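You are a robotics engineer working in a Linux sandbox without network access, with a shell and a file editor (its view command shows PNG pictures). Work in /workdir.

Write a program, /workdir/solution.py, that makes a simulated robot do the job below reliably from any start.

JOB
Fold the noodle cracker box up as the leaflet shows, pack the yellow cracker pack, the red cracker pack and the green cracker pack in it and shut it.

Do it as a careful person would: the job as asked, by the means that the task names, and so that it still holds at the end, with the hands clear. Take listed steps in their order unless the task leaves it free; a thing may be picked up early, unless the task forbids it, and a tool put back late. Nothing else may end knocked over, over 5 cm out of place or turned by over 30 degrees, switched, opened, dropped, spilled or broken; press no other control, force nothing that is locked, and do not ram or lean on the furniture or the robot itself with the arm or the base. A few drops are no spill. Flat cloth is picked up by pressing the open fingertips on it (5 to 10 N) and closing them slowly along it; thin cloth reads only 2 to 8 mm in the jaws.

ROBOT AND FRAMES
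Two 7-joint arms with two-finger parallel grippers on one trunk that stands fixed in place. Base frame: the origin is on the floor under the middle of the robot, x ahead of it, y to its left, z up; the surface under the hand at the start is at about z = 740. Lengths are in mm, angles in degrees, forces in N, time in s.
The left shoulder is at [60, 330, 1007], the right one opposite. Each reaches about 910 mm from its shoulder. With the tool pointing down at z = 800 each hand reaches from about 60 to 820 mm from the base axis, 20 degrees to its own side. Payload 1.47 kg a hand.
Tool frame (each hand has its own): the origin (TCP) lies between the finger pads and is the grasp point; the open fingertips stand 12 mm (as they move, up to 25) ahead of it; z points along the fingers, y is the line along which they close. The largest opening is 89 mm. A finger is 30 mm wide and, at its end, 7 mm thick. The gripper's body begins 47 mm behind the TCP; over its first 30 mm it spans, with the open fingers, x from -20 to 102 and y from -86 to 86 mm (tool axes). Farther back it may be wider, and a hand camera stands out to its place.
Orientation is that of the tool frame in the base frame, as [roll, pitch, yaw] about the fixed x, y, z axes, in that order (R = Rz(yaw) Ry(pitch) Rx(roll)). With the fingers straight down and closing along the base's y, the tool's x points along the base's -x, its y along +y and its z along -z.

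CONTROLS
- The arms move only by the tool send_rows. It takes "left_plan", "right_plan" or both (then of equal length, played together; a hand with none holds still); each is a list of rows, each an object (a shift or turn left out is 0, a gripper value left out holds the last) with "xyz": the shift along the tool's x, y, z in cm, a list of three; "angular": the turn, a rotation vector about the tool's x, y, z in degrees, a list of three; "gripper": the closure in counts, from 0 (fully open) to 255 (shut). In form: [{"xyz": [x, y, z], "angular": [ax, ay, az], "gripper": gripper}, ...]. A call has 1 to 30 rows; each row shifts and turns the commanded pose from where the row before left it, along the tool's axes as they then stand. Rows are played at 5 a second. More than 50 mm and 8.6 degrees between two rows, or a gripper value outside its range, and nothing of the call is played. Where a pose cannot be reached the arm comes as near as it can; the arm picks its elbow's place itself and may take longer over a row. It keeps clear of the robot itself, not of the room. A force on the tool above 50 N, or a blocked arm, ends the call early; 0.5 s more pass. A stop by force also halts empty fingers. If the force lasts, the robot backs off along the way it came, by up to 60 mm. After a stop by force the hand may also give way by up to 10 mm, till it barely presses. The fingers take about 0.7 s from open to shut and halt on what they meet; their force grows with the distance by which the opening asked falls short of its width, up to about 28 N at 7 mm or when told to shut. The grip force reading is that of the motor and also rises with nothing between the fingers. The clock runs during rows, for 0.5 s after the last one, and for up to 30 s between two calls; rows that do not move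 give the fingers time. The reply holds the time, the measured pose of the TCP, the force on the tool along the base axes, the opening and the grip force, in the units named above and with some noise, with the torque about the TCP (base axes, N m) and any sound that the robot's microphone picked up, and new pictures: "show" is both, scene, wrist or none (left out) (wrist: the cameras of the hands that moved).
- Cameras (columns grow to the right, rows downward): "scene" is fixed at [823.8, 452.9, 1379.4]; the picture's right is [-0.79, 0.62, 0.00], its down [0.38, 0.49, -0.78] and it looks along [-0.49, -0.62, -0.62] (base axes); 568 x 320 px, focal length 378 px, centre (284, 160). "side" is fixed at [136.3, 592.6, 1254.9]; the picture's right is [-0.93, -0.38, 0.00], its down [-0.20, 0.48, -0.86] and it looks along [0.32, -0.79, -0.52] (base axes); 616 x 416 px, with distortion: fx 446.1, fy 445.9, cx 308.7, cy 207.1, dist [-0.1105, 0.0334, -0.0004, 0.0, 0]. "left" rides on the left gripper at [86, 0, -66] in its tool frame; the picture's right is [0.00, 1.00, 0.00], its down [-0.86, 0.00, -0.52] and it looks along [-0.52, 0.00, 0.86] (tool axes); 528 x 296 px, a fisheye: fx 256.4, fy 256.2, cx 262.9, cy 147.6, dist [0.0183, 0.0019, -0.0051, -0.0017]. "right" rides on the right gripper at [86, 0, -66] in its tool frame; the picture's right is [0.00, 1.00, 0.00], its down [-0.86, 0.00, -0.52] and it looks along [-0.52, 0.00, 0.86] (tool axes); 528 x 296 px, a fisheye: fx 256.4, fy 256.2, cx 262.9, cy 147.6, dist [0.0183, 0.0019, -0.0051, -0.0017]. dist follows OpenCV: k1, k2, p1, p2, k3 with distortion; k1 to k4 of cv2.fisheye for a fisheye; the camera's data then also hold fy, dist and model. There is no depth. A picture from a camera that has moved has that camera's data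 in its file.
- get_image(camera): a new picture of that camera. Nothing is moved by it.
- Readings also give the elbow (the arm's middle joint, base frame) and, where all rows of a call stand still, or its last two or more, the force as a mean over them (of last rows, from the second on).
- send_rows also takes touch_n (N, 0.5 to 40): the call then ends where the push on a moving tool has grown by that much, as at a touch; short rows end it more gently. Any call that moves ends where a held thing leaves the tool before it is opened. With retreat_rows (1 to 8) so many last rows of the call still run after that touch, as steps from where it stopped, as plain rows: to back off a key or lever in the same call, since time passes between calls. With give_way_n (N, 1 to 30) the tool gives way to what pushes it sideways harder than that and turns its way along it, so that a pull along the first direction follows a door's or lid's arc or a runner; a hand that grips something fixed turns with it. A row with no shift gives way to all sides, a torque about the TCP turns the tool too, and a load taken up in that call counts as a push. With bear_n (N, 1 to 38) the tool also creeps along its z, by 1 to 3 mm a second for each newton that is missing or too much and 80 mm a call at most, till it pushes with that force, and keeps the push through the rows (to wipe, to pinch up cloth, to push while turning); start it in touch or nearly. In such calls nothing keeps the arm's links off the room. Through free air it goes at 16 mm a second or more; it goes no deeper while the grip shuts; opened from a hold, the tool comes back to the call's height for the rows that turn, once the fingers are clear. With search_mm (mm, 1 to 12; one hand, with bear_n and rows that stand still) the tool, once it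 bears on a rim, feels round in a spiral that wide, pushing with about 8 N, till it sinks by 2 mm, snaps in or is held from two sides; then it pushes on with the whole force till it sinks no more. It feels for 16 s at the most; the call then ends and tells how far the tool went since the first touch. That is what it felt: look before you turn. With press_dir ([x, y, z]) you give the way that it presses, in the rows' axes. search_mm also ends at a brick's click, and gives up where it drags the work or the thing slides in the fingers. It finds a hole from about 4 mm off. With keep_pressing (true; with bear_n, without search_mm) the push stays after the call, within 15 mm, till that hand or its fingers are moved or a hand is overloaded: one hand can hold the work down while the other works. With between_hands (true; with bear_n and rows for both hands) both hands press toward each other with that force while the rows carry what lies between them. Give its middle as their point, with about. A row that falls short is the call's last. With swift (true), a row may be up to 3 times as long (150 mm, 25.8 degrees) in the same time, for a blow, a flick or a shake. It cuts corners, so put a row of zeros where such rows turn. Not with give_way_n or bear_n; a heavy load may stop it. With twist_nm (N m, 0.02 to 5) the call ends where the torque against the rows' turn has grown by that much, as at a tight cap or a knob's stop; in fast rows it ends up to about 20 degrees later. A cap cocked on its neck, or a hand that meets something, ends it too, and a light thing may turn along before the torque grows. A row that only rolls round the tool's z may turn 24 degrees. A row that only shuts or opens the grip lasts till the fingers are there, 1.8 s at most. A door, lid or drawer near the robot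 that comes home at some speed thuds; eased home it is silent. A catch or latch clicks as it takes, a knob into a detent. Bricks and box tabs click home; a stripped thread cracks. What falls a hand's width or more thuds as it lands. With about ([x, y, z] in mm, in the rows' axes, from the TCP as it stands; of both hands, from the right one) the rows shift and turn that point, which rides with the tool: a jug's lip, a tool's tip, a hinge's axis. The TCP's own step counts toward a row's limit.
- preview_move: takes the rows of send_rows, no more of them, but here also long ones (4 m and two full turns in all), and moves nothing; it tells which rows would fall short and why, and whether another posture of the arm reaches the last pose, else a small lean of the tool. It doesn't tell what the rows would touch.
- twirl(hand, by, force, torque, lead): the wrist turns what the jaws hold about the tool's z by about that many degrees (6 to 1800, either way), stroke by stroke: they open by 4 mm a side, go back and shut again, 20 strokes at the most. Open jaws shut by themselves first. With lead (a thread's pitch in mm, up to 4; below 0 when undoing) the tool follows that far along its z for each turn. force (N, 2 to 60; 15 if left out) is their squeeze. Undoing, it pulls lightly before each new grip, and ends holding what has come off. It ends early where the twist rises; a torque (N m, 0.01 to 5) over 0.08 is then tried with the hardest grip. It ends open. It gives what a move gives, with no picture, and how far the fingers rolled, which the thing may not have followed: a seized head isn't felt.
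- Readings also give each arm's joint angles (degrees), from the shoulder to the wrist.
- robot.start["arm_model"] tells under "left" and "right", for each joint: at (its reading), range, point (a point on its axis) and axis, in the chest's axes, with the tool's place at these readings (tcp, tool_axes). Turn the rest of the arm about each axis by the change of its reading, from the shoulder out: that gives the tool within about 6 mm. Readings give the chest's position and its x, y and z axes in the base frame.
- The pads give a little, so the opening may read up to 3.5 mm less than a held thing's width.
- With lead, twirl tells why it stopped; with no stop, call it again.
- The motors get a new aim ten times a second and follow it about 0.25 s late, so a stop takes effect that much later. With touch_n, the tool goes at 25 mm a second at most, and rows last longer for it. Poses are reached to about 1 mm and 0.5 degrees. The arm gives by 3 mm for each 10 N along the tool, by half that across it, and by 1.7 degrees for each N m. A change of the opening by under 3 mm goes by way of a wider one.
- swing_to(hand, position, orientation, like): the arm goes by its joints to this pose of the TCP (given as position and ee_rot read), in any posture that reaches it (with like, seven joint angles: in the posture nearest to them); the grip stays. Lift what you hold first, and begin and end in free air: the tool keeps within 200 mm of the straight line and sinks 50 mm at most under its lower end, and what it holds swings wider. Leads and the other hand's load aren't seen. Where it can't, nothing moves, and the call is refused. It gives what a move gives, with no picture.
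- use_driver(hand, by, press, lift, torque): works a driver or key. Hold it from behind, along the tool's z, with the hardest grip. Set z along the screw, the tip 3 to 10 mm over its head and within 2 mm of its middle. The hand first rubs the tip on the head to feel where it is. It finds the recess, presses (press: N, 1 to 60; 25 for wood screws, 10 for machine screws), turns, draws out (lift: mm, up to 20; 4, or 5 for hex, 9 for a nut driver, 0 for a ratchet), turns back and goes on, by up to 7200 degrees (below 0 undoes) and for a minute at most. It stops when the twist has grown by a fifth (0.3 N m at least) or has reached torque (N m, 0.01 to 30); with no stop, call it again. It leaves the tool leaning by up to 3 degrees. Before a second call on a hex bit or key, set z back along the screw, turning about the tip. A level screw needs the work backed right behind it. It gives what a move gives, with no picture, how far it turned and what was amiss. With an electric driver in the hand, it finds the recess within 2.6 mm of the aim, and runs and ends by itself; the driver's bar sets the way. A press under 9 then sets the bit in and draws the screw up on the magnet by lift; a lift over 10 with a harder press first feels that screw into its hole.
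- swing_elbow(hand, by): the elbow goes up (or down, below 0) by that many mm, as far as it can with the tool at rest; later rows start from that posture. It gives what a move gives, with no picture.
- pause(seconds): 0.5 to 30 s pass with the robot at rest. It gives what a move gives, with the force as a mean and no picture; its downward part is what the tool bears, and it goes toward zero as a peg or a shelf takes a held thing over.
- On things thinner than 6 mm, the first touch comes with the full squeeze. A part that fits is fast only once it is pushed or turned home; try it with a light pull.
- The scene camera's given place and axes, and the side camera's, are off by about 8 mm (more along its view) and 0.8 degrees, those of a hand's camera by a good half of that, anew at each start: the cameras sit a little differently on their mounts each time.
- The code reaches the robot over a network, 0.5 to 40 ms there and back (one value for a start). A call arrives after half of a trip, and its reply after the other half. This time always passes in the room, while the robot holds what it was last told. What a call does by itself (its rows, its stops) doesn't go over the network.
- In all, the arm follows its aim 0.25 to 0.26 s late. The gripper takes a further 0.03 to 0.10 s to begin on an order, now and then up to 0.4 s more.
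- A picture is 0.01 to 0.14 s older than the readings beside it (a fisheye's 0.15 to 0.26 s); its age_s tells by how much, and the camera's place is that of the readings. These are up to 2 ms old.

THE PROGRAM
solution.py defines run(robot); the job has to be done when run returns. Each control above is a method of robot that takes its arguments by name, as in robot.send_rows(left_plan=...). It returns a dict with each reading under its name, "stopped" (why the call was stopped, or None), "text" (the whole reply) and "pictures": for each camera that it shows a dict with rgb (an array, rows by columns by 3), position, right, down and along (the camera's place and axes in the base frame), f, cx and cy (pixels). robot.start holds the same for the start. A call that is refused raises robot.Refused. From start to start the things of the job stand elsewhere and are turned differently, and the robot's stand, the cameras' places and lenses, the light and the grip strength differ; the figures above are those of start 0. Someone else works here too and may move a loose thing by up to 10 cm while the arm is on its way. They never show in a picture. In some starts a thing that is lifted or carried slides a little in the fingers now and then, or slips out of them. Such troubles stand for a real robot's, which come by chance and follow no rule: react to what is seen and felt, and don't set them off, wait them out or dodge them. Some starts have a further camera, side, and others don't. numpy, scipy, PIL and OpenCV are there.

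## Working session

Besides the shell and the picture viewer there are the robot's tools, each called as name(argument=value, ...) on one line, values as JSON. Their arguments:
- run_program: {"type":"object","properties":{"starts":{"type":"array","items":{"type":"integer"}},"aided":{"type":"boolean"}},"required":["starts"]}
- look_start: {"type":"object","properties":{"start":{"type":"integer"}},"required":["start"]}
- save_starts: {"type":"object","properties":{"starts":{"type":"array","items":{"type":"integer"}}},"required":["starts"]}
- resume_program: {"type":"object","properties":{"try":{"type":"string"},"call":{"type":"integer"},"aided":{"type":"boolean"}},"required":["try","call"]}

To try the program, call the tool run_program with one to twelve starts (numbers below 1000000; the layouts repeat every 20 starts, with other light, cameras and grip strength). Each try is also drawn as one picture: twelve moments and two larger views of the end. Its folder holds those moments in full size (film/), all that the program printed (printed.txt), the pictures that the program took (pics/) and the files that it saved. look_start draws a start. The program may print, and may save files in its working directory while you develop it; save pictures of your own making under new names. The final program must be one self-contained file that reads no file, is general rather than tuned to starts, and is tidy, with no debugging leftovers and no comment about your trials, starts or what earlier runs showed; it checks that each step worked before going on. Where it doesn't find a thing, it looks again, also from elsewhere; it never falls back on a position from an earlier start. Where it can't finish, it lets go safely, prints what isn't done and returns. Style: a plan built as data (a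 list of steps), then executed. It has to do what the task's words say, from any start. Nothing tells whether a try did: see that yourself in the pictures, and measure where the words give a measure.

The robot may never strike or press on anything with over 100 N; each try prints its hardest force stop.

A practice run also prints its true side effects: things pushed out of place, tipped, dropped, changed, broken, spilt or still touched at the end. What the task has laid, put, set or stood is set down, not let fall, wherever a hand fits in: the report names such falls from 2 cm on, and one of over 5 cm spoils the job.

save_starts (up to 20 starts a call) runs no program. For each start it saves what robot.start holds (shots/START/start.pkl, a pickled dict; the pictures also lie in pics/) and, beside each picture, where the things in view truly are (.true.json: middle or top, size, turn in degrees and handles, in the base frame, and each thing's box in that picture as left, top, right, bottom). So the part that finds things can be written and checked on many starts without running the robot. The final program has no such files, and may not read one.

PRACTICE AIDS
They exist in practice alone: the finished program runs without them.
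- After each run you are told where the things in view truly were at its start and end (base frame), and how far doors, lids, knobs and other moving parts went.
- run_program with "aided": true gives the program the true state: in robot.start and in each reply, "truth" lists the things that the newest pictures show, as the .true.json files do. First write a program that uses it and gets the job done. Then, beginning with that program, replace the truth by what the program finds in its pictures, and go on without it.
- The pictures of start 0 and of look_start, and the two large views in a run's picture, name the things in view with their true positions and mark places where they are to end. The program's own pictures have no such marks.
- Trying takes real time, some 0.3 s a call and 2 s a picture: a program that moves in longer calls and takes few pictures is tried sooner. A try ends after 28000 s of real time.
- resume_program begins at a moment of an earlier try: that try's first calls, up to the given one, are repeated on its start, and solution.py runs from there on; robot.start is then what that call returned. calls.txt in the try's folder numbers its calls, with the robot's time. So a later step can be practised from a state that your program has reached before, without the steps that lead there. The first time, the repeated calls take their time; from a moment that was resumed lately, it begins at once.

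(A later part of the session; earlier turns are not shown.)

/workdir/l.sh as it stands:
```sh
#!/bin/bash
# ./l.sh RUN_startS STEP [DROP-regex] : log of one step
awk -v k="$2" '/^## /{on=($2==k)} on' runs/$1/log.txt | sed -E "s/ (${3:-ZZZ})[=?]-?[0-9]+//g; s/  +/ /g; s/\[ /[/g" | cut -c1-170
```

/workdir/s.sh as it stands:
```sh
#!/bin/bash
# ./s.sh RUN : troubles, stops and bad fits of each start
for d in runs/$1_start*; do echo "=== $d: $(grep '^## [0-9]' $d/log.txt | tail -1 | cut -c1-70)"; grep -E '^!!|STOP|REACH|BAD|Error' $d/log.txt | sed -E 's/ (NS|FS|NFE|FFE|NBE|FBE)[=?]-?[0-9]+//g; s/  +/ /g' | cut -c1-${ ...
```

run_program(starts=[1,18,8,13,2,16], aided=true)

```text
start 1: the program ran to its end; ended at 658 s after 446 calls; force stops 0; side effects: none; picture: runs/051_start1/film.png
truly, at the start (base frame, mm): noodle cracker box middle [388.0, -211.0, 741.0], turned -177.0 degrees; yellow cracker pack middle [407.0, 53.0, 750.0], turned 23.0 degrees; noodle cracker box inside top [388.0, -213.0, 743.0], turned -177.0 degrees; red cracker pack middle [385.0, 191.0, 750.0], turned -15.0 degrees; green cracker pack middle [566.0, 61.0, 750.0], turned -132.0 degrees; bamboo slat middle [405.0, 292.0, 756.0], turned 0.0 degrees; dowel cap middle [550.0, 330.0, 749.0], turned 90.0 degrees; bamboo slat middle [405.0, 346.0, 756.0], turned 0.0 degrees; dowel cap middle [605.0, 330.0, 749.0], turned 90.0 degrees; dowel cap middle [550.0, 385.0, 749.0], turned 90.0 degrees; bamboo slat middle [405.0, 400.0, 756.0], turned 0.0 degrees; dowel cap middle [605.0, 385.0, 749.0], turned 90.0 degrees; bamboo slat middle [405.0, 454.0, 756.0], turned 0.0 degrees; noodle cracker box front wall middle [382.0, -101.0, 741.0], turned to -0.0 degrees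 (shut 90.0, open 0.0); noodle cracker box left side middle [513.0, -205.0, 741.0], turned to 0.0 degrees (shut 90.0, open 0.0); noodle cracker box wall top middle [380.0, -73.0, 741.0], turned to -0.0 degrees (shut 90.0, open 0.0)
truly, at the end (base frame, mm): noodle cracker box middle [393.0, -117.0, 741.0], turned -175.0 degrees; yellow cracker pack middle [420.0, 72.0, 750.0], turned 18.0 degrees; noodle cracker box inside top [393.0, -119.0, 743.0], turned -175.0 degrees; red cracker pack middle [385.0, 191.0, 750.0], turned -15.0 degrees; green cracker pack middle [567.0, 64.0, 750.0], turned -132.0 degrees; noodle cracker box right lid wing middle [297.0, -272.0, 855.0], turned to 50.5 degrees (shut 90.0, open 0.0); noodle cracker box lid flap middle [408.0, -289.0, 927.0], turned to 95.1 degrees (shut 90.0, open 0.0); noodle cracker box wall top middle [385.0, -34.0, 791.0], turned to 73.5 degrees (shut 90.0, open 0.0); noodle cracker box lid middle [406.0, -274.0, 846.0], turned to 25.5 degrees (shut 90.0, open 0.0); noodle cracker box left front ear middle [457.0, -27.0, 765.0], turned to 89.6 degrees (shut 90.0, open 0.0); noodle cracker box inner wall middle [386.0, -37.0, 768.0], turned to 105.3 degrees (shut 90.0, open 0.0); noodle cracker box front wall middle [385.0, -31.0, 766.0], turned to 89.7 degrees (shut 90.0, open 0.0); noodle cracker box right back ear middle [326.0, -207.0, 765.0], turned to 87.9 degrees (shut 90.0, open 0.0); noodle cracker box left side middle [493.0, -108.0, 766.0], turned to 90.6 degrees (shut 90.0, open 0.0); noodle cracker box right side middle [292.0, -126.0, 766.0], turned to 91.4 degrees (shut 90.0, open 0.0); noodle cracker box right front ear middle [314.0, -40.0, 765.0], turned to 89.6 degrees (shut 90.0, open 0.0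)
truly, parts that move: noodle cracker box front wall turns from 90 (shut) to 0 (open) degrees: -0 at the start, -0.1 to 90.6 on the way, 89.7 at the end; noodle cracker box left side turns from 90 (shut) to 0 (open) degrees: 0 at the start, 0 to 157.7 on the way, 90.6 at the end; noodle cracker box wall top turns from 90 (shut) to 0 (open) degrees: -0 at the start, -0.2 to 85.9 on the way, 73.5 at the end; noodle cracker box left front ear turns from 90 (shut) to 0 (open) degrees: -0 at the start, -67.8 to 164.1 on the way, 89.6 at the end; noodle cracker box inner wall turns from 90 (shut) to 0 (open) degrees: -0 at the start, -0 to 138.9 on the way, 105.3 at the end; noodle cracker box back wall turns from 90 (shut) to 0 (open) degrees: -0 at the start, -1.2 to 70.3 on the way, 39.8 at the end; noodle cracker box left back ear turns from 90 (shut) to 0 (open) degrees: 0 at the start, -67.8 to 166.3 on the way, 89.5 at the end; noodle cracker box right side turns from 90 (shut) to 0 (open) degrees: 0 at the start, 0 to 157.8 on the way, 91.4 at the end

start 18: the program ran to its end; ended at 744 s after 502 calls; force stops 0; side effects: none; picture: runs/051_start18/film.png
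truly, at the start (base frame, mm): noodle cracker box middle [442.0, -292.0, 741.0], turned 148.0 degrees; yellow cracker pack middle [344.0, 33.0, 750.0], turned 25.0 degrees; noodle cracker box inside top [441.0, -293.0, 743.0], turned 148.0 degrees; red cracker pack middle [386.0, 220.0, 750.0], turned 4.0 degrees; green cracker pack middle [566.0, -1.0, 750.0], turned -86.0 degrees; noodle cracker box left back ear middle [490.0, -451.0, 741.0], turned to 0.0 degrees (shut 90.0, open 0.0); noodle cracker box back wall middle [383.0, -386.0, 741.0], turned to -0.0 degrees (shut 90.0, open 0.0); noodle cracker box left side middle [549.0, -358.0, 741.0], turned to 0.0 degrees (shut 90.0, open 0.0); noodle cracker box left lid wing middle [425.0, -539.0, 741.0], turned to 0.0 degrees (shut 90.0, open 0.0); noodle cracker box lid middle [328.0, -476.0, 741.0], turned to -0.0 degrees (shut 90.0, open 0.0); noodle cracker box left front ear middle [608.0, -262.0, 741.0], turned to -0.0 degrees (shut 90.0, open 0.0); noodle cracker box front wall middle [500.0, -197.0, 741.0], turned to -0.0 degrees (shut 90.0, open 0.0); noodle cracker box right back ear middle [277.0, -319.0, 741.0], turned to 0.0 degrees (shut 90.0, open 0.0); noodle cracker box right side middle [335.0, -226.0, 741.0], turned to 0.0 degrees (shut 90.0, open 0.0); noodle cracker box wall top middle [514.0, -174.0, 741.0], turned to -0.0 degrees (shut 90.0, open 0.0); noodle cracker box right lid wing middle [228.0, -417.0, 741.0], turned to 0.0 degrees (shut 90.0, open 0.0)
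truly, at the end (base frame, mm): noodle cracker box middle [455.0, -82.0, 741.0], turned 170.0 degrees; yellow cracker pack middle [345.0, 42.0, 750.0], turned 29.0 degrees; noodle cracker box inside top [455.0, -84.0, 743.0], turned 170.0 degrees; red cracker pack middle [386.0, 220.0, 750.0], turned 4.0 degrees; green cracker pack middle [590.0, 16.0, 750.0], turned -71.0 degrees; noodle cracker box right lid wing middle [311.0, -264.0, 803.0], turned to 50.2 degrees (shut 90.0, open 0.0); noodle cracker box wall top middle [470.0, 0.0, 791.0], turned to 72.3 degrees (shut 90.0, open 0.0); noodle cracker box lid flap middle [406.0, -352.0, 835.0], turned to 97.4 degrees (shut 90.0, open 0.0); noodle cracker box inner wall middle [470.0, -4.0, 768.0], turned to 106.4 degrees (shut 90.0, open 0.0); noodle cracker box front wall middle [471.0, 3.0, 766.0], turned to 89.7 degrees (shut 90.0, open 0.0); noodle cracker box right front ear middle [400.0, 13.0, 765.0], turned to 89.6 degrees (shut 90.0, open 0.0); noodle cracker box lid middle [418.0, -286.0, 789.0], turned to -1.1 degrees (shut 90.0, open 0.0); noodle cracker box right side middle [356.0, -64.0, 766.0], turned to 91.2 degrees (shut 90.0, open 0.0); noodle cracker box right back ear middle [367.0, -152.0, 765.0], turned to 87.0 degrees (shut 90.0, open 0.0); noodle cracker box left front ear middle [541.0, -13.0, 765.0], turned to 89.6 degrees (shut 90.0, open 0.0); noodle cracker box left side middle [555.0, -100.0, 766.0], turned to 91.1 degrees (shut 90.0, open 0.0)
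truly, parts that move: noodle cracker box left back ear turns from 90 (shut) to 0 (open) degrees: 0 at the start, -68.2 to 167.5 on the way, 88.3 at the end; noodle cracker box back wall turns from 90 (shut) to 0 (open) degrees: -0 at the start, -1.4 to 67.8 on the way, 22 at the end; noodle cracker box left side turns from 90 (shut) to 0 (open) degrees: 0 at the start, -0.1 to 157.8 on the way, 91.1 at the end; noodle cracker box left lid wing turns from 90 (shut) to 0 (open) degrees: 0 at the start, 0 to 103.3 on the way, 51.4 at the end; noodle cracker box lid turns from 90 (shut) to 0 (open) degrees: -0 at the start, -3.8 to 11.5 on the way, -1.1 at the end; noodle cracker box left front ear turns from 90 (shut) to 0 (open) degrees: -0 at the start, -68.2 to 165.2 on the way, 89.6 at the end; noodle cracker box front wall turns from 90 (shut) to 0 (open) degrees: -0 at the start, -0.1 to 90.7 on the way, 89.7 at the end; noodle cracker box right back ear turns from 90 (shut) to 0 (open) degrees: 0 at the start, -63.4 to 164.5 on the way, 87 at the end

start 8: the program ran to its end; ended at 687 s after 474 calls; force stops 0; side effects: none; picture: runs/051_start8/film.png
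truly, at the start (base frame, mm): noodle cracker box middle [500.0, -138.0, 741.0], turned -176.0 degrees; yellow cracker pack middle [308.0, 95.0, 750.0], turned -164.0 degrees; noodle cracker box inside top [500.0, -140.0, 743.0], turned -176.0 degrees; red cracker pack middle [255.0, 237.0, 750.0], turned -78.0 degrees; green cracker pack middle [452.0, 246.0, 750.0], turned -174.0 degrees; dowel cap middle [500.0, 380.0, 749.0], turned 90.0 degrees; noodle cracker box right side middle [374.0, -148.0, 741.0], turned to 0.0 degrees (shut 90.0, open 0.0); dowel cap middle [555.0, 380.0, 749.0], turned 90.0 degrees; dowel cap middle [500.0, 435.0, 749.0], turned 90.0 degrees; dowel cap middle [555.0, 435.0, 749.0], turned 90.0 degrees; noodle cracker box front wall middle [491.0, -28.0, 741.0], turned to -0.0 degrees (shut 90.0, open 0.0); noodle cracker box right front ear middle [366.0, -36.0, 741.0], turned to -0.0 degrees (shut 90.0, open 0.0); bamboo slat middle [355.0, 342.0, 756.0], turned 0.0 degrees; noodle cracker box back wall middle [508.0, -249.0, 741.0], turned to -0.0 degrees (shut 90.0, open 0.0); noodle cracker box right back ear middle [383.0, -258.0, 741.0], turned to 0.0 degrees (shut 90.0, open 0.0); bamboo slat middle [355.0, 396.0, 756.0], turned 0.0 degrees
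truly, at the end (base frame, mm): noodle cracker box middle [455.0, -2.0, 741.0], turned 169.0 degrees; yellow cracker pack middle [310.0, 107.0, 750.0], turned -155.0 degrees; noodle cracker box inside top [454.0, -4.0, 743.0], turned 169.0 degrees; red cracker pack middle [255.0, 237.0, 750.0], turned -78.0 degrees; green cracker pack middle [452.0, 246.0, 750.0], turned -174.0 degrees; noodle cracker box right lid wing middle [308.0, -182.0, 803.0], turned to 50.8 degrees (shut 90.0, open 0.0); noodle cracker box wall top middle [471.0, 80.0, 791.0], turned to 73.0 degrees (shut 90.0, open 0.0); noodle cracker box lid flap middle [401.0, -271.0, 835.0], turned to 97.2 degrees (shut 90.0, open 0.0); noodle cracker box inner wall middle [470.0, 76.0, 768.0], turned to 105.8 degrees (shut 90.0, open 0.0); noodle cracker box lid middle [414.0, -206.0, 788.0], turned to -1.2 degrees (shut 90.0, open 0.0); noodle cracker box front wall middle [472.0, 83.0, 766.0], turned to 89.7 degrees (shut 90.0, open 0.0); noodle cracker box right front ear middle [401.0, 94.0, 765.0], turned to 89.6 degrees (shut 90.0, open 0.0); noodle cracker box right back ear middle [365.0, -71.0, 765.0], turned to 87.2 degrees (shut 90.0, open 0.0); noodle cracker box right side middle [356.0, 18.0, 766.0], turned to 91.3 degrees (shut 90.0, open 0.0); noodle cracker box left front ear middle [542.0, 65.0, 765.0], turned to 89.6 degrees (shut 90.0, open 0.0); noodle cracker box left side middle [554.0, -22.0, 766.0], turned to 90.4 degrees (shut 90.0, open 0.0)
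truly, parts that move: noodle cracker box right side turns from 90 (shut) to 0 (open) degrees: 0 at the start, -0.1 to 157.5 on the way, 91.3 at the end; noodle cracker box front wall turns from 90 (shut) to 0 (open) degrees: -0 at the start, -0.1 to 90.7 on the way, 89.7 at the end; noodle cracker box right front ear turns from 90 (shut) to 0 (open) degrees: -0 at the start, -68.1 to 164.4 on the way, 89.6 at the end; noodle cracker box back wall turns from 90 (shut) to 0 (open) degrees: -0 at the start, -1.5 to 68 on the way, 22 at the end; noodle cracker box right back ear turns from 90 (shut) to 0 (open) degrees: 0 at the start, -68 to 164.2 on the way, 87.2 at the end; noodle cracker box wall top turns from 90 (shut) to 0 (open) degrees: -0 at the start, -0.4 to 85.2 on the way, 73 at the end; noodle cracker box inner wall turns from 90 (shut) to 0 (open) degrees: -0 at the start, -0 to 139.3 on the way, 105.8 at the end; noodle cracker box left side turns from 90 (shut) to 0 (open) degrees: 0 at the start, 0 to 157.8 on the way, 90.4 at the end

start 13: the program ran to its end; ended at 731 s after 509 calls; force stops 0; side effects: none; picture: runs/051_start13/film.png
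truly, at the start (base frame, mm): noodle cracker box middle [404.0, -216.0, 741.0], turned -158.0 degrees; yellow cracker pack middle [351.0, 81.0, 750.0], turned 90.0 degrees; noodle cracker box inside top [404.0, -217.0, 743.0], turned -158.0 degrees; red cracker pack middle [474.0, 85.0, 750.0], turned -102.0 degrees; green cracker pack middle [282.0, 88.0, 750.0], turned -91.0 degrees; noodle cracker box back wall middle [446.0, -318.0, 741.0], turned to -0.0 degrees (shut 90.0, open 0.0); noodle cracker box front wall middle [362.0, -113.0, 741.0], turned to -0.0 degrees (shut 90.0, open 0.0); noodle cracker box left side middle [520.0, -168.0, 741.0], turned to 0.0 degrees (shut 90.0, open 0.0); noodle cracker box right side middle [288.0, -264.0, 741.0], turned to 0.0 degrees (shut 90.0, open 0.0); noodle cracker box wall top middle [351.0, -88.0, 741.0], turned to -0.0 degrees (shut 90.0, open 0.0); noodle cracker box left back ear middle [562.0, -270.0, 741.0], turned to 0.0 degrees (shut 90.0, open 0.0); noodle cracker box left front ear middle [477.0, -64.0, 741.0], turned to -0.0 degrees (shut 90.0, open 0.0); noodle cracker box inner wall middle [341.0, -63.0, 741.0], turned to -0.0 degrees (shut 90.0, open 0.0); noodle cracker box right back ear middle [330.0, -366.0, 741.0], turned to 0.0 degrees (shut 90.0, open 0.0); noodle cracker box right front ear middle [245.0, -160.0, 741.0], turned to -0.0 degrees (shut 90.0, open 0.0); bamboo slat middle [405.0, 192.0, 756.0], turned 0.0 degrees
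truly, at the end (base frame, mm): noodle cracker box middle [427.0, -66.0, 741.0], turned 177.0 degrees; yellow cracker pack middle [356.0, 93.0, 750.0], turned 90.0 degrees; noodle cracker box inside top [427.0, -67.0, 743.0], turned 177.0 degrees; red cracker pack middle [545.0, 79.0, 750.0], turned -95.0 degrees; green cracker pack middle [282.0, 88.0, 750.0], turned -91.0 degrees; noodle cracker box right lid wing middle [307.0, -266.0, 801.0], turned to 50.1 degrees (shut 90.0, open 0.0); noodle cracker box wall top middle [431.0, 18.0, 791.0], turned to 72.1 degrees (shut 90.0, open 0.0); noodle cracker box inner wall middle [431.0, 14.0, 768.0], turned to 106.6 degrees (shut 90.0, open 0.0); noodle cracker box front wall middle [431.0, 21.0, 766.0], turned to 89.7 degrees (shut 90.0, open 0.0); noodle cracker box lid flap middle [412.0, -340.0, 832.0], turned to 97.9 degrees (shut 90.0, open 0.0); noodle cracker box right back ear middle [348.0, -146.0, 765.0], turned to 86.8 degrees (shut 90.0, open 0.0); noodle cracker box left front ear middle [503.0, 14.0, 766.0], turned to 89.6 degrees (shut 90.0, open 0.0); noodle cracker box lid middle [416.0, -273.0, 786.0], turned to -0.1 degrees (shut 90.0, open 0.0); noodle cracker box right front ear middle [359.0, 22.0, 765.0], turned to 89.6 degrees (shut 90.0, open 0.0); noodle cracker box left side middle [528.0, -71.0, 766.0], turned to 89.9 degrees (shut 90.0, open 0.0); noodle cracker box right side middle [326.0, -60.0, 766.0], turned to 90.7 degrees (shut 90.0, open 0.0)
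truly, parts that move: noodle cracker box back wall turns from 90 (shut) to 0 (open) degrees: -0 at the start, -1.3 to 63 on the way, 20.4 at the end; noodle cracker box front wall turns from 90 (shut) to 0 (open) degrees: -0 at the start, -0.1 to 90.7 on the way, 89.7 at the end; noodle cracker box left side turns from 90 (shut) to 0 (open) degrees: 0 at the start, 0 to 157.8 on the way, 89.9 at the end; noodle cracker box right side turns from 90 (shut) to 0 (open) degrees: 0 at the start, -0.4 to 156.7 on the way, 90.7 at the end; noodle cracker box wall top turns from 90 (shut) to 0 (open) degrees: -0 at the start, -0.5 to 84 on the way, 72.1 at the end; noodle cracker box left back ear turns from 90 (shut) to 0 (open) degrees: 0 at the start, -68 to 166 on the way, 86.3 at the end; noodle cracker box left front ear turns from 90 (shut) to 0 (open) degrees: -0 at the start, -68.1 to 166.4 on the way, 89.6 at the end; noodle cracker box inner wall turns from 90 (shut) to 0 (open) degrees: -0 at the start, -0 to 139.9 on the way, 106.6 at the end

start 2: the program ran to its end; ended at 620 s after 445 calls; force stops 0; side effects: pressed on wall left with the arm or base; picture: runs/051_start2/film.png
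truly, at the start (base frame, mm): noodle cracker box middle [431.0, -72.0, 741.0], turned -174.0 degrees; yellow cracker pack middle [332.0, 180.0, 750.0], turned -6.0 degrees; noodle cracker box inside top [431.0, -73.0, 743.0], turned -174.0 degrees; red cracker pack middle [356.0, 298.0, 750.0], turned -158.0 degrees; green cracker pack middle [537.0, 257.0, 750.0], turned 62.0 degrees; noodle cracker box back wall middle [443.0, -182.0, 741.0], turned to -0.0 degrees (shut 90.0, open 0.0); noodle cracker box left side middle [556.0, -58.0, 741.0], turned to 0.0 degrees (shut 90.0, open 0.0); noodle cracker box left back ear middle [567.0, -168.0, 741.0], turned to 0.0 degrees (shut 90.0, open 0.0); noodle cracker box right side middle [306.0, -85.0, 741.0], turned to 0.0 degrees (shut 90.0, open 0.0); noodle cracker box right back ear middle [318.0, -195.0, 741.0], turned to 0.0 degrees (shut 90.0, open 0.0); noodle cracker box front wall middle [419.0, 38.0, 741.0], turned to -0.0 degrees (shut 90.0, open 0.0); bamboo slat middle [405.0, 392.0, 756.0], turned 0.0 degrees; noodle cracker box lid middle [454.0, -287.0, 741.0], turned to 0.0 degrees (shut 90.0, open 0.0); bamboo slat middle [405.0, 446.0, 756.0], turned 0.0 degrees; noodle cracker box wall top middle [416.0, 66.0, 741.0], turned to -0.0 degrees (shut 90.0, open 0.0); box leaflet middle [712.0, -77.0, 873.0], turned -93.0 degrees
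truly, at the end (base frame, mm): noodle cracker box middle [395.0, -54.0, 742.0], turned -175.0 degrees; yellow cracker pack middle [332.0, 180.0, 750.0], turned -6.0 degrees; noodle cracker box inside top [395.0, -55.0, 743.0], turned -175.0 degrees; red cracker pack middle [356.0, 298.0, 750.0], turned -158.0 degrees; green cracker pack middle [537.0, 257.0, 750.0], turned 62.0 degrees; noodle cracker box wall top middle [388.0, 30.0, 791.0], turned to 73.4 degrees (shut 90.0, open 0.0); noodle cracker box left front ear middle [460.0, 36.0, 766.0], turned to 89.6 degrees (shut 90.0, open 0.0); noodle cracker box inner wall middle [388.0, 26.0, 768.0], turned to 105.4 degrees (shut 90.0, open 0.0); noodle cracker box front wall middle [387.0, 33.0, 766.0], turned to 89.7 degrees (shut 90.0, open 0.0); noodle cracker box right lid wing middle [306.0, -282.0, 756.0], turned to 51.6 degrees (shut 90.0, open 0.0); noodle cracker box left side middle [496.0, -45.0, 766.0], turned to 89.8 degrees (shut 90.0, open 0.0); noodle cracker box right front ear middle [316.0, 23.0, 765.0], turned to 89.6 degrees (shut 90.0, open 0.0); noodle cracker box lid middle [414.0, -269.0, 741.0], turned to 0.0 degrees (shut 90.0, open 0.0); noodle cracker box lid flap middle [421.0, -347.0, 761.0], turned to 99.3 degrees (shut 90.0, open 0.0); noodle cracker box right back ear middle [328.0, -144.0, 765.0], turned to 87.6 degrees (shut 90.0, open 0.0); noodle cracker box left back ear middle [477.0, -131.0, 766.0], turned to 88.5 degrees (shut 90.0, open 0.0)
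truly, parts that move: noodle cracker box back wall turns from 90 (shut) to 0 (open) degrees: -0 at the start, -1.4 to 0.5 on the way, -0 at the end; noodle cracker box left side turns from 90 (shut) to 0 (open) degrees: 0 at the start, 0 to 158.4 on the way, 89.8 at the end; noodle cracker box left back ear turns from 90 (shut) to 0 (open) degrees: 0 at the start, -70.5 to 172 on the way, 88.5 at the end; noodle cracker box right side turns from 90 (shut) to 0 (open) degrees: 0 at the start, 0 to 158.6 on the way, 90.2 at the end; noodle cracker box right back ear turns from 90 (shut) to 0 (open) degrees: 0 at the start, -71.4 to 167.4 on the way, 87.6 at the end; noodle cracker box front wall turns from 90 (shut) to 0 (open) degrees: -0 at the start, -0.1 to 90.6 on the way, 89.7 at the end; noodle cracker box lid turns from 90 (shut) to 0 (open) degrees: 0 at the start, -0.5 to 0.3 on the way, 0 at the end; noodle cracker box wall top turns from 90 (shut) to 0 (open) degrees: -0 at the start, -0.3 to 83.7 on the way, 73.4 at the end

start 16: the program ran to its end; ended at 673 s after 456 calls; force stops 0; side effects: none; picture: runs/051_start16/film.png
truly, at the start (base frame, mm): noodle cracker box middle [454.0, -158.0, 741.0], turned -159.0 degrees; yellow cracker pack middle [389.0, 67.0, 750.0], turned -162.0 degrees; noodle cracker box inside top [455.0, -160.0, 743.0], turned -159.0 degrees; red cracker pack middle [371.0, 185.0, 750.0], turned 14.0 degrees; green cracker pack middle [663.0, 72.0, 750.0], turned -121.0 degrees; box leaflet middle [764.0, -267.0, 873.0], turned -81.0 degrees; noodle cracker box lid middle [531.0, -361.0, 741.0], turned to 0.0 degrees (shut 90.0, open 0.0); noodle cracker box left lid wing middle [640.0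, -323.0, 741.0], turned to 0.0 degrees (shut 90.0, open 0.0); noodle cracker box back wall middle [493.0, -262.0, 741.0], turned to -0.0 degrees (shut 90.0, open 0.0); noodle cracker box left back ear middle [611.0, -218.0, 741.0], turned to 0.0 degrees (shut 90.0, open 0.0); noodle cracker box lid flap middle [566.0, -456.0, 741.0], turned to 0.0 degrees (shut 90.0, open 0.0); noodle cracker box right lid wing middle [423.0, -405.0, 741.0], turned to 0.0 degrees (shut 90.0, open 0.0); noodle cracker box right back ear middle [376.0, -306.0, 741.0], turned to 0.0 degrees (shut 90.0, open 0.0); noodle cracker box left side middle [572.0, -114.0, 741.0], turned to 0.0 degrees (shut 90.0, open 0.0); bamboo slat middle [405.0, 292.0, 756.0], turned 0.0 degrees; bamboo slat middle [405.0, 346.0, 756.0], turned 0.0 degrees
truly, at the end (base frame, mm): noodle cracker box middle [493.0, -65.0, 741.0], turned 151.0 degrees; yellow cracker pack middle [401.0, 87.0, 750.0], turned -166.0 degrees; noodle cracker box inside top [492.0, -66.0, 743.0], turned 151.0 degrees; red cracker pack middle [371.0, 185.0, 750.0], turned 14.0 degrees; green cracker pack middle [663.0, 72.0, 750.0], turned -121.0 degrees; noodle cracker box right lid wing middle [303.0, -183.0, 819.0], turned to 51.0 degrees (shut 90.0, open 0.0); noodle cracker box lid flap middle [366.0, -292.0, 860.0], turned to 96.7 degrees (shut 90.0, open 0.0); noodle cracker box lid middle [396.0, -240.0, 804.0], turned to -0.3 degrees (shut 90.0, open 0.0); noodle cracker box wall top middle [533.0, 8.0, 791.0], turned to 72.2 degrees (shut 90.0, open 0.0); noodle cracker box right side middle [404.0, -15.0, 766.0], turned to 89.5 degrees (shut 90.0, open 0.0); noodle cracker box right front ear middle [470.0, 43.0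, 766.0], turned to 89.6 degrees (shut 90.0, open 0.0); noodle cracker box right back ear middle [386.0, -102.0, 766.0], turned to 87.3 degrees (shut 90.0, open 0.0); noodle cracker box inner wall middle [532.0, 5.0, 768.0], turned to 106.6 degrees (shut 90.0, open 0.0); noodle cracker box front wall middle [535.0, 11.0, 766.0], turned to 89.7 degrees (shut 90.0, open 0.0); noodle cracker box back wall middle [440.0, -159.0, 753.0], turned to 29.2 degrees (shut 90.0, open 0.0); noodle cracker box left front ear middle [597.0, -27.0, 766.0], turned to 89.6 degrees (shut 90.0, open 0.0)
truly, parts that move: noodle cracker box lid turns from 90 (shut) to 0 (open) degrees: 0 at the start, -3.8 to 11.1 on the way, -0.3 at the end; noodle cracker box left lid wing turns from 90 (shut) to 0 (open) degrees: 0 at the start, 0 to 104.5 on the way, 52.4 at the end; noodle cracker box back wall turns from 90 (shut) to 0 (open) degrees: -0 at the start, -0.8 to 77.9 on the way, 29.2 at the end; noodle cracker box left back ear turns from 90 (shut) to 0 (open) degrees: 0 at the start, -68 to 164.5 on the way, 87.2 at the end; noodle cracker box lid flap turns from 90 (shut) to 0 (open) degrees: 0 at the start, 0 to 169.3 on the way, 96.7 at the end; noodle cracker box right lid wing turns from 90 (shut) to 0 (open) degrees: 0 at the start, 0 to 102.2 on the way, 51 at the end; noodle cracker box right back ear turns from 90 (shut) to 0 (open) degrees: 0 at the start, -70.9 to 166.4 on the way, 87.3 at the end; noodle cracker box left side turns from 90 (shut) to 0 (open) degrees: 0 at the start, -0.1 to 157.8 on the way, 89.5 at the end
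```

```bash
cd /workdir; ./s.sh 051 170
```

```text
=== runs/051_start1: ## 16 raise the back wall and the lid call 383 t 547 frame [ 396.3 -11
 V22 l share 0.97 n130 0.3s doubt[0.7 0.3 0.2] err[-2. 0.4]0.6 FFE87(87) FS84(88) IW*88(77)! NFE90(89) NS86(87) BAD
 V26 l share 0.72 n162 0.3s doubt[0.4 0.3 0.1] err[ 0.4 -0.9]-0.2 FBE-31 FW*99(89)! BAD
 V27 l share 0.76 n188 0.1s doubt[0.3 0.3 0.1] err[0.4 0.3]0.0 FBE-31 NBE-79(-37)! BAD
 V31 r share 0.74 n141 0.3s doubt[0.4 0.4 0.1] err[-2. 2.8]1.0 NBE*60(88)! BAD
400 578 raise_back_:1306 R[-97.7 -90.1 125. ] F[-1.7 -2.2 -0.3] w3 box[-0.4 -0. ]-1/1 WT=79 LID=5 NW=89 FWG?52 FL=98 REACH rightrow 17 (row 17: the arm would meet the oth
!! Could not raise the back wall and the lid: a pose is out of reach.
 V45 l share 0.29 n158 0.3s doubt[0.6 1.5 0.3] err[ 28.9 -35. ]-3.0 FWG60 BAD
 V46 l share 0.53 n174 0.3s doubt[0.4 0.3 0.2] err[0.1 0.1]0.1 FWG65(52)! NBE90 BAD
 V49 r share 0.29 n104 0.3s doubt[1.6 1.1 0.5] err[ 7.8 -1.2]-3.4 FBE98(89)! NW45(50) BAD
 V50 r share 0.57 n254 1.0s doubt[0.4 0.4 0.3] err[3. 2.8]0.4 BW*19 LID*76(26)! BAD
!! Could not raise the back wall and the lid: the back wall stands at 19 degrees only.
!! Not done: raise the back wall and the lid; pack the yellow pack; pack the red pack; make room between them; pack the green pack; move the box to where both hands reach
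=== runs/051_start13: ## 16 raise the back wall and the lid call 451 t 634 frame [ 401. -113
 V24 l share 0.84 n146 0.3s doubt[0.8 0.3 0.2] err[-1.6 0.3]0.5 FFE88(87) FS85(90) IW*92(77)! NFE88(87) NS85(86) BAD
!! Could not fold the inner wall over the ears and lock its tabs: the inner wall does not close on the ears.
 V28 l share 0.83 n314 0.1s doubt[0.4 0.6 0.1] err[0.7 0.6]-0.0 FBE-31 FS90(90) FW52(52) IW71(82)! NBE-36(-34) NS74 BAD
 V29 l share 0.67 n251 0.3s doubt[0.4 1.7 0.1] err[-4.6 1.6]0.2 FS110(90)! FW*53(52) NS93(90) BAD
 V30 l share 0.71 n175 0.2s doubt[0.4 0.3 0.1] err[-1.2 -1. ]-0.3 FBE-32 FW*109(90)! BAD
 V35 r share 0.74 n121 0.4s doubt[0.4 0.4 0.1] err[-1.2 0.3]-0.1 NBE*56(87)! BAD
 V37 r share 0.71 n269 0.4s doubt[0.2 0.3 0.1] err[-0.5 -0.2]-0.4 FBE*-40(87)! BAD
 V46 r share 0.89 n57 0.3s doubt[1. 0.4 0.4] err[ 1.5 -0. ]-0.9 FL*86(101)! BAD
469 666 raise_back_:1306 R[-97.4 -99.1 126.3] F[-1.4 -1.9 -0.4] w3 box[-0.6 0.7]-0/2 WT=77 LID=7 NW=90 FWG?52 FL=101 REACH rightrow 16 (row 16: the arm would meet the oth
!! Could not raise the back wall and the lid: a pose is out of reach.
 V49 l share 0.35 n242 0.3s doubt[0.9 0.3 0.2] err[-44.6 -18.3]0.6 FL69(101)! BAD
 V51 l share 0.61 n185 0.1s doubt[0.3 0.3 0.2] err[-0.4 -0.6]-0.5 FBE87 FWG62(52)! NBE87 BAD
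 V53 r share 0.25 n97 0.3s doubt[2. 1.3 0.7] err[ 7.4 -3.6]-3.6 NW47(50) BAD
505 725 raise_back_:1306 R[ -97.5 -102.2 125.2] F[-1.7 -1.7 -0.4] w3 box[0.1 1. ]0/1 WT=74 BW?2 LID=6 NW=90 FWG?52 FL=98 REACH rightrow 16 (row 16: the arm would meet the
!! Could not raise the back wall and the lid: a pose is out of reach.
!! Not done: raise the back wall and the lid; pack the yellow pack; pack the red pack; make room between them; pack the green pack; move the box to where both hands reach
=== runs/051_start16: ## 16 raise the back wall and the lid call 399 t 575 frame [ 400.  -10
 V16 r share 0.65 n130 0.4s doubt[0.3 1.1 0.2] err[-0.2 -2.7]-0.1 NFE-31(-38)! NS*92(93) BAD
 V26 l share 0.99 n121 0.4s doubt[0.6 0.3 0.2] err[-2.7 -0.4]-0.0 FFE85(86) IW*88(78)! NFE87(87) NS88(88) BAD
 V28 l share 0.71 n154 0.3s doubt[1. 1. 0.2] err[-2.2 -1.7]-0.2 FFE85(87) FW*40(25)! NFE86(87) NS88(88) BAD
 V29 l share 0.76 n102 0.3s doubt[1.1 1. 0.3] err[-1.9 -1.4]-0.3 FFE85(87) FS83(88) FW*24(25) IW59(68)! NFE87(87) NS87(88) BAD
416 606 raise_back_:1306 R[-96.8 -98.8 124.5] F[-2.3 -1.1 -0.7] w3 box[-1.2 0.7]0/1 WT=77 LID=6 NW=90 FWG?52 FL=98 REACH rightrow 16 (row 16: the arm would meet the other
!! Could not raise the back wall and the lid: a pose is out of reach.
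 V49 l share 0.21 n229 0.3s doubt[0.8 1.8 0.3] err[-39.8 -39.1]-1.5 FL88(98)! NBE90(87) BAD
 V53 r share 0.26 n102 0.3s doubt[1.8 1.4 0.8] err[ 8.8 -4.3]-4.1 NW47(51) BAD
452 666 raise_back_:1306 R[-97.9 -71.1 123.9] F[-1.9 -2.6 -0.8] w3 box[-0.8 3.1]0/1 WT=74 BW?2 LID=3 NW=90 FWG?52 FL=97 REACH rightrow 19 (row 19: the arm would meet the 
!! Could not raise the back wall and the lid: a pose is out of reach.
!! Not done: raise the back wall and the lid; pack the yellow pack; pack the red pack; make room between them; pack the green pack; move the box to where both hands reach
=== runs/051_start18: ## 16 raise the back wall and the lid call 445 t 644 frame [ 396. -141
 V16 l share 0.87 n109 0.1s doubt[0.3 1.2 0.1] err[0.3 8.3]-0.4 NS94(91) BAD
 V24 l share 0.90 n140 0.4s doubt[0.7 0.2 0.2] err[-0.2 -0. ]0.3 FFE86(87) IW*92(78)! NFE88(87) NS85(86) BAD
!! Could not fold the inner wall over the ears and lock its tabs: the inner wall does not close on the ears.
 V28 l share 0.79 n302 0.1s doubt[0.4 0.6 0.1] err[0.5 0.5]-0.7 FBE-32 FS90(90) FW51(52) IW70(82)! NBE-36(-33) NS71 BAD
 V30 l share 0.68 n165 0.2s doubt[0.3 0.8 0.1] err[ 0.1 -6.7]-0.5 FW*66(90)! BAD
 V46 r share 0.90 n104 0.3s doubt[0.6 0.2 0.2] err[1.6 0.8]0.0 FL*84(100)! BAD
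462 677 raise_back_:1306 R[-96.7 -93.4 124.7] F[-2.3 -2.9 -1.4] w3 box[-0.9 1.2]0/2 WT=78 LID=5 NW=90 FWG?52 FL=100 REACH rightrow 17 (row 17: the arm would meet the othe
!! Could not raise the back wall and the lid: a pose is out of reach.
 V49 l share 0.26 n176 0.3s doubt[0.6 1.1 0.3] err[ 28.5 -32.2]-2.7 FWG56(52) BAD
 V53 r share 0.33 n110 0.3s doubt[1.6 1.3 0.7] err[ 7.7 -1.3]-2.7 FBE88(88) NW47(50) BAD
498 738 raise_back_:1306 R[-97.8 -92.9 126.2] F[-0.3 -3.5 -0.8] w3 box[0.1 2. ]-1/1 WT=74 BW?1 LID=4 NW=89 FWG?52 FL=98 REACH rightrow 17 (row 17: the arm would meet the 
!! Could not raise the back wall and the lid: a pose is out of reach.
!! Not done: raise the back wall and the lid; pack the yellow pack; pack the red pack; make room between them; pack the green pack; move the box to where both hands reach
=== runs/051_start2: ## 16 raise the back wall and the lid call 418 t 575 frame [396.9 -54.
 V24 l share 0.68 n186 0.3s doubt[0.8 0.3 0.2] err[0.5 4. ]0.4 FFE88(87) IW*96(76)! NFE90(87) NS90(90) BAD
216 300 roll_inner_:1226 L[39.9 74.6 35.5] F[1.6 1.2 0.4] w31 box[-1.5 -0. ]0 FW=87 WT=6 IW=121 STOP row 3 (left hand): the held thing left the tool; the comman
 V28 l share 0.78 n172 0.2s doubt[0.4 0.2 0.1] err[0.6 0.1]0.2 FBE-36 FW*107(90)! BAD
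 V33 r share 0.72 n140 0.4s doubt[0.4 0.4 0.1] err[-1.7 -0.3]0.6 NBE*56(88)! BAD
 V35 r share 0.71 n291 0.3s doubt[0.2 0.3 0.1] err[-0.1 -0.1]0.0 FBE*0(89)! BAD
429 595 find_box:919 R[-103.4 -218.3 130.1] F[0.2 0.8 0.5] w70 box[-0.7 0.2]-0 WT=77 NW=52 FWG?52 FL=99 STOP row 7 (right hand): the arm was blocked (forearm on somethi
!! Could not raise the back wall and the lid: stopped in row 7 (right hand): the arm was blocked (forearm on something outside); the commanded pose is now the measured on
443 618 find_box:919 R[-103.6 -216.8 130.2] F[-0.3 0.3 0. ] w70 box[-0.8 -0.3]-0 WT=75 NW=52 FWG?52 FL=99 STOP row 7 (right hand): the arm was blocked (forearm on somethi
!! Could not raise the back wall and the lid: stopped in row 7 (right hand): the arm was blocked (forearm on something outside); the commanded pose is now the measured on
!! Not done: raise the back wall and the lid; pack the yellow pack; pack the red pack; make room between them; pack the green pack; move the box to where both hands reach
=== runs/051_start8: ## 16 raise the back wall and the lid call 417 t 591 frame [398.  -64.
 V16 l share 0.80 n132 0.1s doubt[0.3 1.1 0.1] err[ 0.2 -6.2]0.2 NFE-39(-36) NS86(92) BAD
 V24 l share 0.88 n146 0.4s doubt[0.8 0.2 0.2] err[0.6 1. ]0.1 FFE88(87) FS85(89) IW*92(77)! NFE91(89) NS88(88) BAD
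 V33 r share 0.76 n147 0.3s doubt[0.4 0.4 0.1] err[-0.2 0.2]0.2 NBE*36(87)! BAD
 V35 r share 0.74 n300 0.4s doubt[0.2 0.3 0.1] err[ 0. -0.1]0.0 FBE*1(86)! BAD
434 622 raise_back_:1306 R[-98. -93.7 125.5] F[-1.6 -1.3 -0.9] w3 box[-0.2 1. ]-0/1 WT=78 LID=6 NW=90 FWG?51 FL=100 REACH rightrow 17 (row 17: the arm would meet the othe
!! Could not raise the back wall and the lid: a pose is out of reach.
 V47 l share 0.20 n201 0.3s doubt[2.5 2.5 0.9] err[-20.6 -75.1]1.1 FL127(100)! NW96(51)! BAD
 V48 l share 0.58 n165 0.3s doubt[0.3 0.3 0.2] err[0.9 0.4]0.6 FBE87 FWG63(51)! NBE89 BAD
 V49 l share 0.61 n173 0.1s doubt[0.3 0.3 0.2] err[ 0.6 -0.2]0.0 FBE86 FWG62(51)! NBE88 BAD
 V51 r share 0.29 n103 0.3s doubt[1.5 1.1 0.5] err[ 7.6 -3.5]-3.5 NW46(51) BAD
470 681 raise_back_:1306 R[-97.5 -91.9 125.3] F[-2.2 -3.1 0.5] w3 box[0.1 1. ]-1/1 WT=75 BW?2 LID=4 NW=89 FWG?51 FL=97 REACH rightrow 17 (row 17: the arm would meet the o
!! Could not raise the back wall and the lid: a pose is out of reach.
!! Not done: raise the back wall and the lid; pack the yellow pack; pack the red pack; make room between them; pack the green pack; move the box to where both hands reach
```

```bash
cd /workdir && ./l.sh 051_start8 16 'NS|FS|NFE|FFE|NBE|FBE|FL|FWG' | head -34; ./l.sh 051_start2 16 'NS|FS|NFE|FFE|NBE|FBE|FL|FWG' | head -24
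```

```text
## 16 raise the back wall and the lid call 417 t 591 frame [398. -64.6 740. ] 5.4 box[-1.1 -0.3]-0 WT=79 NW=51
418 592 let_go:969 L[2.9 -181.9 13.3] F[-1.4 -0.1 -1.1] w0 box[-1. 0.7]-0 WT=79 NW=51
419 594 let_go:970 L[3.2 -182.1 100.2] F[0.3 -0.5 0.4] w0 box[-1. 0.7]-0 WT=79 NW=51
420 598 clear_hands:979 L[0.3 129. 151.2] F[-0. -0.1 0.7] w0 R[-20.7 -221.1 149.6] F[-0. 0.7 -0.2] w0 box[-1. 0.7]-0 WT=79 NW=51
421 599 find_box:919 L[84.1 110.3 134.5] F[0. 0.3 0. ] w29 box[-1. 0.7]-0 WT=79 NW=51
 V45 l share 0.90 n221 0.1s doubt[0.2 0.4 0.1] err[0.5 0.3]0.6 FBE85 FWG50(51) FL99(100) NBE88 NW49(51)
423 601 pinch_front:1008 L[55.4 82.6 61.7] F[0.5 0.3 -0.4] w29 box[-0.5 -0.3]-1 WT=79 NW=51
424 602 pinch_front:1008 L[55. 83.8 62.9] F[-0.4 0.4 -0.4] w29 box[-0.5 -0.3]-1 WT=79 NW=51
425 604 pinch_front:1009 L[55.4 83.8 18.9] F[0.5 -0.4 0.2] w29 box[-0.5 -0.3]-1 WT=79 NW=51
426 605 pinch_front:1010 L[55.6 83.8 18.8] F[-0.1 0.1 0.2] w9 box[-0.4 0.7]-1 WT=79 NW=51
427 608 raise_back_:1291 R[-105.3 -219.6 129.2] F[-0.2 1.1 0.1] w70 box[-0.4 0.7]0 WT=79 NW=51
428 611 find_box:919 R[-105.4 -199.5 130.4] F[0.9 0.2 0. ] w70 box[-0.4 0.7]-1 WT=79 NW=51
429 612 raise_elbow:700 R[-105. -199.9 130.8] F[-0.2 -0.2 -0.8] w70 box[-0.4 0.7]0 WT=79 NW=51 rq[28 -37 -16 161 -11 58]
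 V46 r share 0.96 n107 0.1s doubt[0.8 0.6 0.2] err[1.3 -0.1]-0.5 FL99 NW50(51)
431 615 raise_back_:1300 R[-104.5 -209.5 17.3] F[0.6 -0.7 0.6] w70 box[-1.3 0.1]-0 WT=79 NW=51
432 616 raise_back_:1300 R[-105.4 -209.9 17.5] F[-0.8 -0. -1.2] w70 box[-1.3 0.1]-0 WT=79 NW=51
433 618 raise_back_:1301 R[-96.6 -209.2 18.6] F[0.8 2.1 3.1] w3 box[-1.5 -1.9]1 WT=78 NW=90
434 622 raise_back_:1306 R[-98. -93.7 125.5] F[-1.6 -1.3 -0.9] w3 box[-0.2 1. ]-0/1 WT=78 LID=6 NW=90 REACH rightrow 17 (row 17: the arm would meet the other arm; short b
!! Could not raise the back wall and the lid: a pose is out of reach.
435 623 let_go:968 L[53.8 83.5 18.6] F[0. 0.4 0.5] w29 box[7.8 0.2]-3/1 WT=76 LID=10 NW=86
436 625 let_go:970 L[54.4 83.3 239.3] F[0.3 -0. -0.2] w29 box[7.8 0.2]-3/1 WT=76 BW=68 LID=11 NW=86
437 627 let_go:968 R[-96.9 -92.4 125.4] F[-0.1 -0.1 -0.1] w28 box[54. 53.]-11 WT=76 BW=23 LID=-1 NW=51
438 628 let_go:970 R[-97.3 -93.8 239.9] F[-0.4 0.6 0.1] w28 box[54. 53.]-11 WT=76 BW?23 LID=-1 NW=51
439 634 clear_hands:979 L[0.4 129.8 239.6] F[-0.2 0.2 1.1] w0 R[-20.5 -219.1 240.2] F[0.5 1.1 -0.1] w0 box[54. 53.]-11 WT=76 BW?23 LID=-1 NW=51
440 636 find_box:919 L[30.4 80.7 190. ] F[0.4 -0.6 -0.9] w60 box[54. 53.]-11 WT=76 BW?23 LID=-1 NW=51
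 V47 l share 0.20 n201 0.3s doubt[2.5 2.5 0.9] err[-20.6 -75.1]1.1 FL127(100)! NW96(51)! BAD
442 637 let_go:970 L[-29.1 22.6 240.3] F[-0.2 0.8 -0.5] w60 box[0. 0.]0 WT=76 BW?23 LID=-1 NW=51
443 638 clear_hands:979 L[0.2 130. 240.8] F[-0.4 -0.2 0. ] w0 R[-19.9 -219.9 239.6] F[-0.5 0.2 -0.2] w0 box[0. 0.]0 WT=76 BW=23 LID=-1 NW=51
444 640 find_box:919 L[28.7 110.3 133.7] F[0.6 0.1 -0.2] w30 box[0. 0.]0 WT=76 BW?23 LID=-1 NW=51
 V48 l share 0.58 n165 0.3s doubt[0.3 0.3 0.2] err[0.9 0.4]0.6 FBE87 FWG63(51)! NBE89 BAD
446 642 pinch_front:1008 L[1.2 82.8 61.6] F[0.3 0.2 -0.1] w30 box[0. 0.]0 WT=76 BW=23 LID?-1 NW?51
447 642 pinch_front:1008 L[0.4 82.7 63. ] F[-0.6 -0.1 0.1] w30 box[0. 0.]0 WT=76 BW=23 LID?-1 NW?51
448 644 pinch_front:1009 L[0.3 83.2 27.5] F[0.1 0.1 0.1] w30 box[0. 0.]0 WT=76 BW=23 LID?-1 NW?51
449 646 pinch_front:1010 L[0.4 83.2 27.2] F[0.1 -0. 0.2] w10 box[0. 0.]0 WT=76 BW=23 LID?-1 NW?51
## 16 raise the back wall and the lid call 418 t 575 frame [396.9 -54.5 740. ] 5.0 box[0. -0.5]-0 WT=77 NW=52
419 576 let_go:969 L[4.6 -181.2 15.8] F[-0.7 0.1 0.4] w0 box[-0.9 0.6]-0 WT=77 NW=52
420 577 let_go:970 L[3.9 -180.1 98.5] F[0.8 -0.3 0.1] w0 box[-0.9 0.6]-0 WT=77 NW=52
421 582 clear_hands:979 L[-0.7 128.2 150.9] F[-0.5 0.4 -0.5] w0 R[-20.4 -219.3 150.2] F[0.5 -0.7 -0.3] w0 box[-0.9 0.6]-0 WT=77 NW=52
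422 583 find_box:919 L[85.2 112.5 134.1] F[0.1 -0.9 -1.3] w30 box[-0.9 0.6]-0 WT=77 NW=52
 V46 l share 0.84 n221 0.1s doubt[0.2 0.4 0.1] err[0.7 -0.2]0.2 FBE88 FWG51(52) FL99(99) NBE89(88) NW50(52)
424 584 pinch_front:1008 L[55.1 82.2 61.3] F[0.4 0.2 -0.6] w30 box[-0.7 0.2]-0 WT=77 NW=52
425 585 pinch_front:1008 L[55. 82.3 63.2] F[-0.3 0.4 -0.1] w30 box[-0.7 0.2]-0 WT=77 NW=52
426 587 pinch_front:1009 L[55.7 84.3 19.3] F[0.7 -1. -0.5] w30 box[-0.7 0.2]-0 WT=77 NW=52
427 589 pinch_front:1010 L[55. 83.5 19.1] F[0.1 -0. 0.1] w9 box[-0.7 0.2]-0 WT=77 NW=52
428 592 raise_back_:1291 R[-104.2 -220.2 128.6] F[0.6 -0.2 0.3] w70 box[-0.7 0.2]-0 WT=77 NW=52
429 595 find_box:919 R[-103.4 -218.3 130.1] F[0.2 0.8 0.5] w70 box[-0.7 0.2]-0 WT=77 NW=52 STOP row 7 (right hand): the arm was blocked (forearm on somethi
!! Could not raise the back wall and the lid: stopped in row 7 (right hand): the arm was blocked (forearm on something outside); the commanded pose is now the measured on
430 596 let_go:968 L[55.1 83.8 19.3] F[-0.1 -0.1 0.2] w28 box[-0.7 0.2]-0 WT=75 NW=52
431 597 let_go:970 L[54.4 83.7 99.5] F[0.2 0.2 -0.5] w28 box[-0.7 0.2]-0 WT=75 NW=52
432 602 clear_hands:979 L[0.6 129.9 150.5] F[0.5 0.1 -0.1] w0 R[-20.5 -219.9 149.8] F[0.6 0.2 -0.7] w0 box[-0.7 0.2]-0 WT=75 NW=52
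433 603 find_box:919 L[29.4 79.6 190.6] F[1.3 -0.4 -0.9] w60 box[-0.7 0.2]-0 WT=75 NW=52
 V47 l share 0.86 n244 0.1s doubt[0.6 0.2 0.2] err[0. 0.9]0.4 FBE87 FWG51(52) FL97(99) NBE88(88) NW51(52)
435 604 clear_hands:979 L[0.9 130.9 149.2] F[0. 0. -0.8] w0 R[-19.9 -220.2 149.9] F[0.7 -0.5 -0.7] w0 box[-0. -0.9]-0 WT=75 NW=52
436 605 find_box:919 L[84.6 108.8 135.9] F[-0.4 0.1 -0.9] w30 box[-0. -0.9]-0 WT=75 NW=52
 V48 l share 0.85 n220 0.1s doubt[0.2 0.4 0.1] err[-0.2 0.4]0.4 FBE88 FWG51(52) FL99(99) NBE88(88) NW49(52)
438 607 pinch_front:1008 L[53.6 83.7 62.4] F[-0.6 0.7 0.5] w30 box[0.2 -0.4]-0 WT=75 NW=52
439 608 pinch_front:1008 L[54.9 82.1 61.3] F[-0.3 0.3 -0.1] w30 box[0.2 -0.4]-0 WT=75 NW=52
440 610 pinch_front:1009 L[55.8 82.6 17.6] F[0. 0. -0.3] w30 box[0.2 -0.4]-0 WT=75 NW=52
```

```bash
cd /workdir; grep -n 'def raise_lid' -A22 dev/prims.py; grep -n 'raise_lid' -B6 -A2 dev/e2[3-9].py | head -40 | cut -c1-220; grep -n 'def pinch\|def hold_front\|def fw' -A8 dev/prims.py | head -30
```

```text
178:def raise_lid(b,h='right'):
179-    def pin(bw,lid,W,back=0,x=-97):
180-        R=ori(90,(0,bw+lid-35)); return (lidpt(bw,lid,95,-16)+X*x-R[:,2]*back,R,W)
181-    b.at('',**{h:[pin(0,0,70,70,-105),pin(0,0,70,0,-105)]},step=20)
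182-    b.go('pinch',**{h:[pin(0,0,30),pin(0,0,0)]},step=3,settle=3)
183-    b.go('pull',**{h:[pin(t,0,0) for t in list(range(10,81,10))+[88,92]]},step=12,settle=10); b.pic('side'); b.show('up')
184-    b.go('lid',**{h:[pin(t,95-t,0) for t in (80,70,60,50,42,36)]},step=10,settle=10); b.pic('side'); b.show('lid')
185-    b.go('back',**{h:[pin(40,48,0),pin(43,33,0)]},step=12)
186-    b.go('let go',**{h:[pin(43,33,30),pin(43,33,70,0,-105)]},step=5,settle=2); b.go('',**{h:[pin(43,33,70,70,-105)]})
187-def padpos(b,h,o,out):
188-    R=b.B.T@b.R[h]; y=R[:,1]*np.sign(R[:,1]@out); return (b.tip(h)+y*b.w[h]/2-o)@out
189-def first_pass(b,h,o,out,L,cam,C=15):
190-    P,r,z=catch(b,h,o,out,L,cam,W=70,N=C+1); d=L-r; done=False
191-    for ts in ((3,6),(10,14,18),(22,26,30),(35,39,43)):
192-        b.go('arc',**{h:[P((L-d)*cos(t),z+L*sin(t)-max(0,d-4)*0.7*sin(max(t-14,0))) for t in ts]},step=5)
193-        t=ts[-1]; c=(b.B.T@b.F[h])@(out*cos(t)+Z*sin(t))
194-        if (b.B.T@b.F[h])@out<2.5: break
195-        done=t>28
196-        d+=np.clip((C-c)/1.6,-2,3)
197-    b.go('',**{h:[P(L-6,34),P(L+7,30)]})
198-    return done
199-def second_pass(b,h,o,out,L,cam,t0=18):
200-    P,r,z=catch(b,h,o,out,L,cam,W=70,N=7,z0=1.5)
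dev/e24.py-10-    b.up('left',40); b.up('right',50); b.true_frame()
dev/e24.py-11-    b.go('',right=[((-100,-310,120),ori(0),70),((0,-310,100),ori(0),70)])
dev/e24.py-12-    b.hold('left',(0,-185,3),Rl); b.true_frame()
dev/e24.py-13-    wing(b,'right',V(0,-297.7,0),-Y,41.3,0,172,4); b.pic('right')
dev/e24.py-14-    b.up('left',110); b.wait(); b.show('flat'); b.true_frame()
dev/e24.py-15-    b.go('',left=[((55,83,120),ori(0),40)],right=[((-105,-220,130),ori(0),70),((-105,-220,130),ori(90),70)]); b.pic('left'); b.true_frame()
dev/e24.py:16:    grab_front(b,x=55); raise_lid(b); b.pic('right'); drop_front(b); b.pic('left'); b.pic('side'); b.show('end')
--
dev/e25.py-9-    b.up('left',40); b.up('right',50); b.true_frame()
dev/e25.py-10-    b.go('',right=[((-100,-310,120),ori(0),70),((0,-310,100),ori(0),70)])
dev/e25.py-11-    b.hold('left',(0,-185,3),Rl); b.true_frame()
dev/e25.py-12-    panel(b,'right',V(0,-297.7,0),-Y,41.3,0,172,4); b.pic('right')
dev/e25.py-13-    b.up('left',110); b.wait(); b.show('flat'); b.true_frame()
dev/e25.py-14-    b.go('',left=[((55,83,120),ori(0),40)],right=[((-105,-220,130),ori(0),70),((-105,-220,130),ori(90),70)]); b.pic('left'); b.true_frame()
dev/e25.py:15:    grab_front(b,x=55); raise_lid(b); b.pic('right'); drop_front(b); b.pic('left'); b.show('raised'); b.true_frame()
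dev/e25.py-16-    b.go('',left=[((80,60,240),ori(0),0),((150,-100,240),ori(180),0)],right=[((-150,-120,240),ori(180),0)]); b.pic('right'); b.true_frame(); b.show('ready')
dev/e25.py-17-    squeeze(b,38,b.ang('lid'))
```

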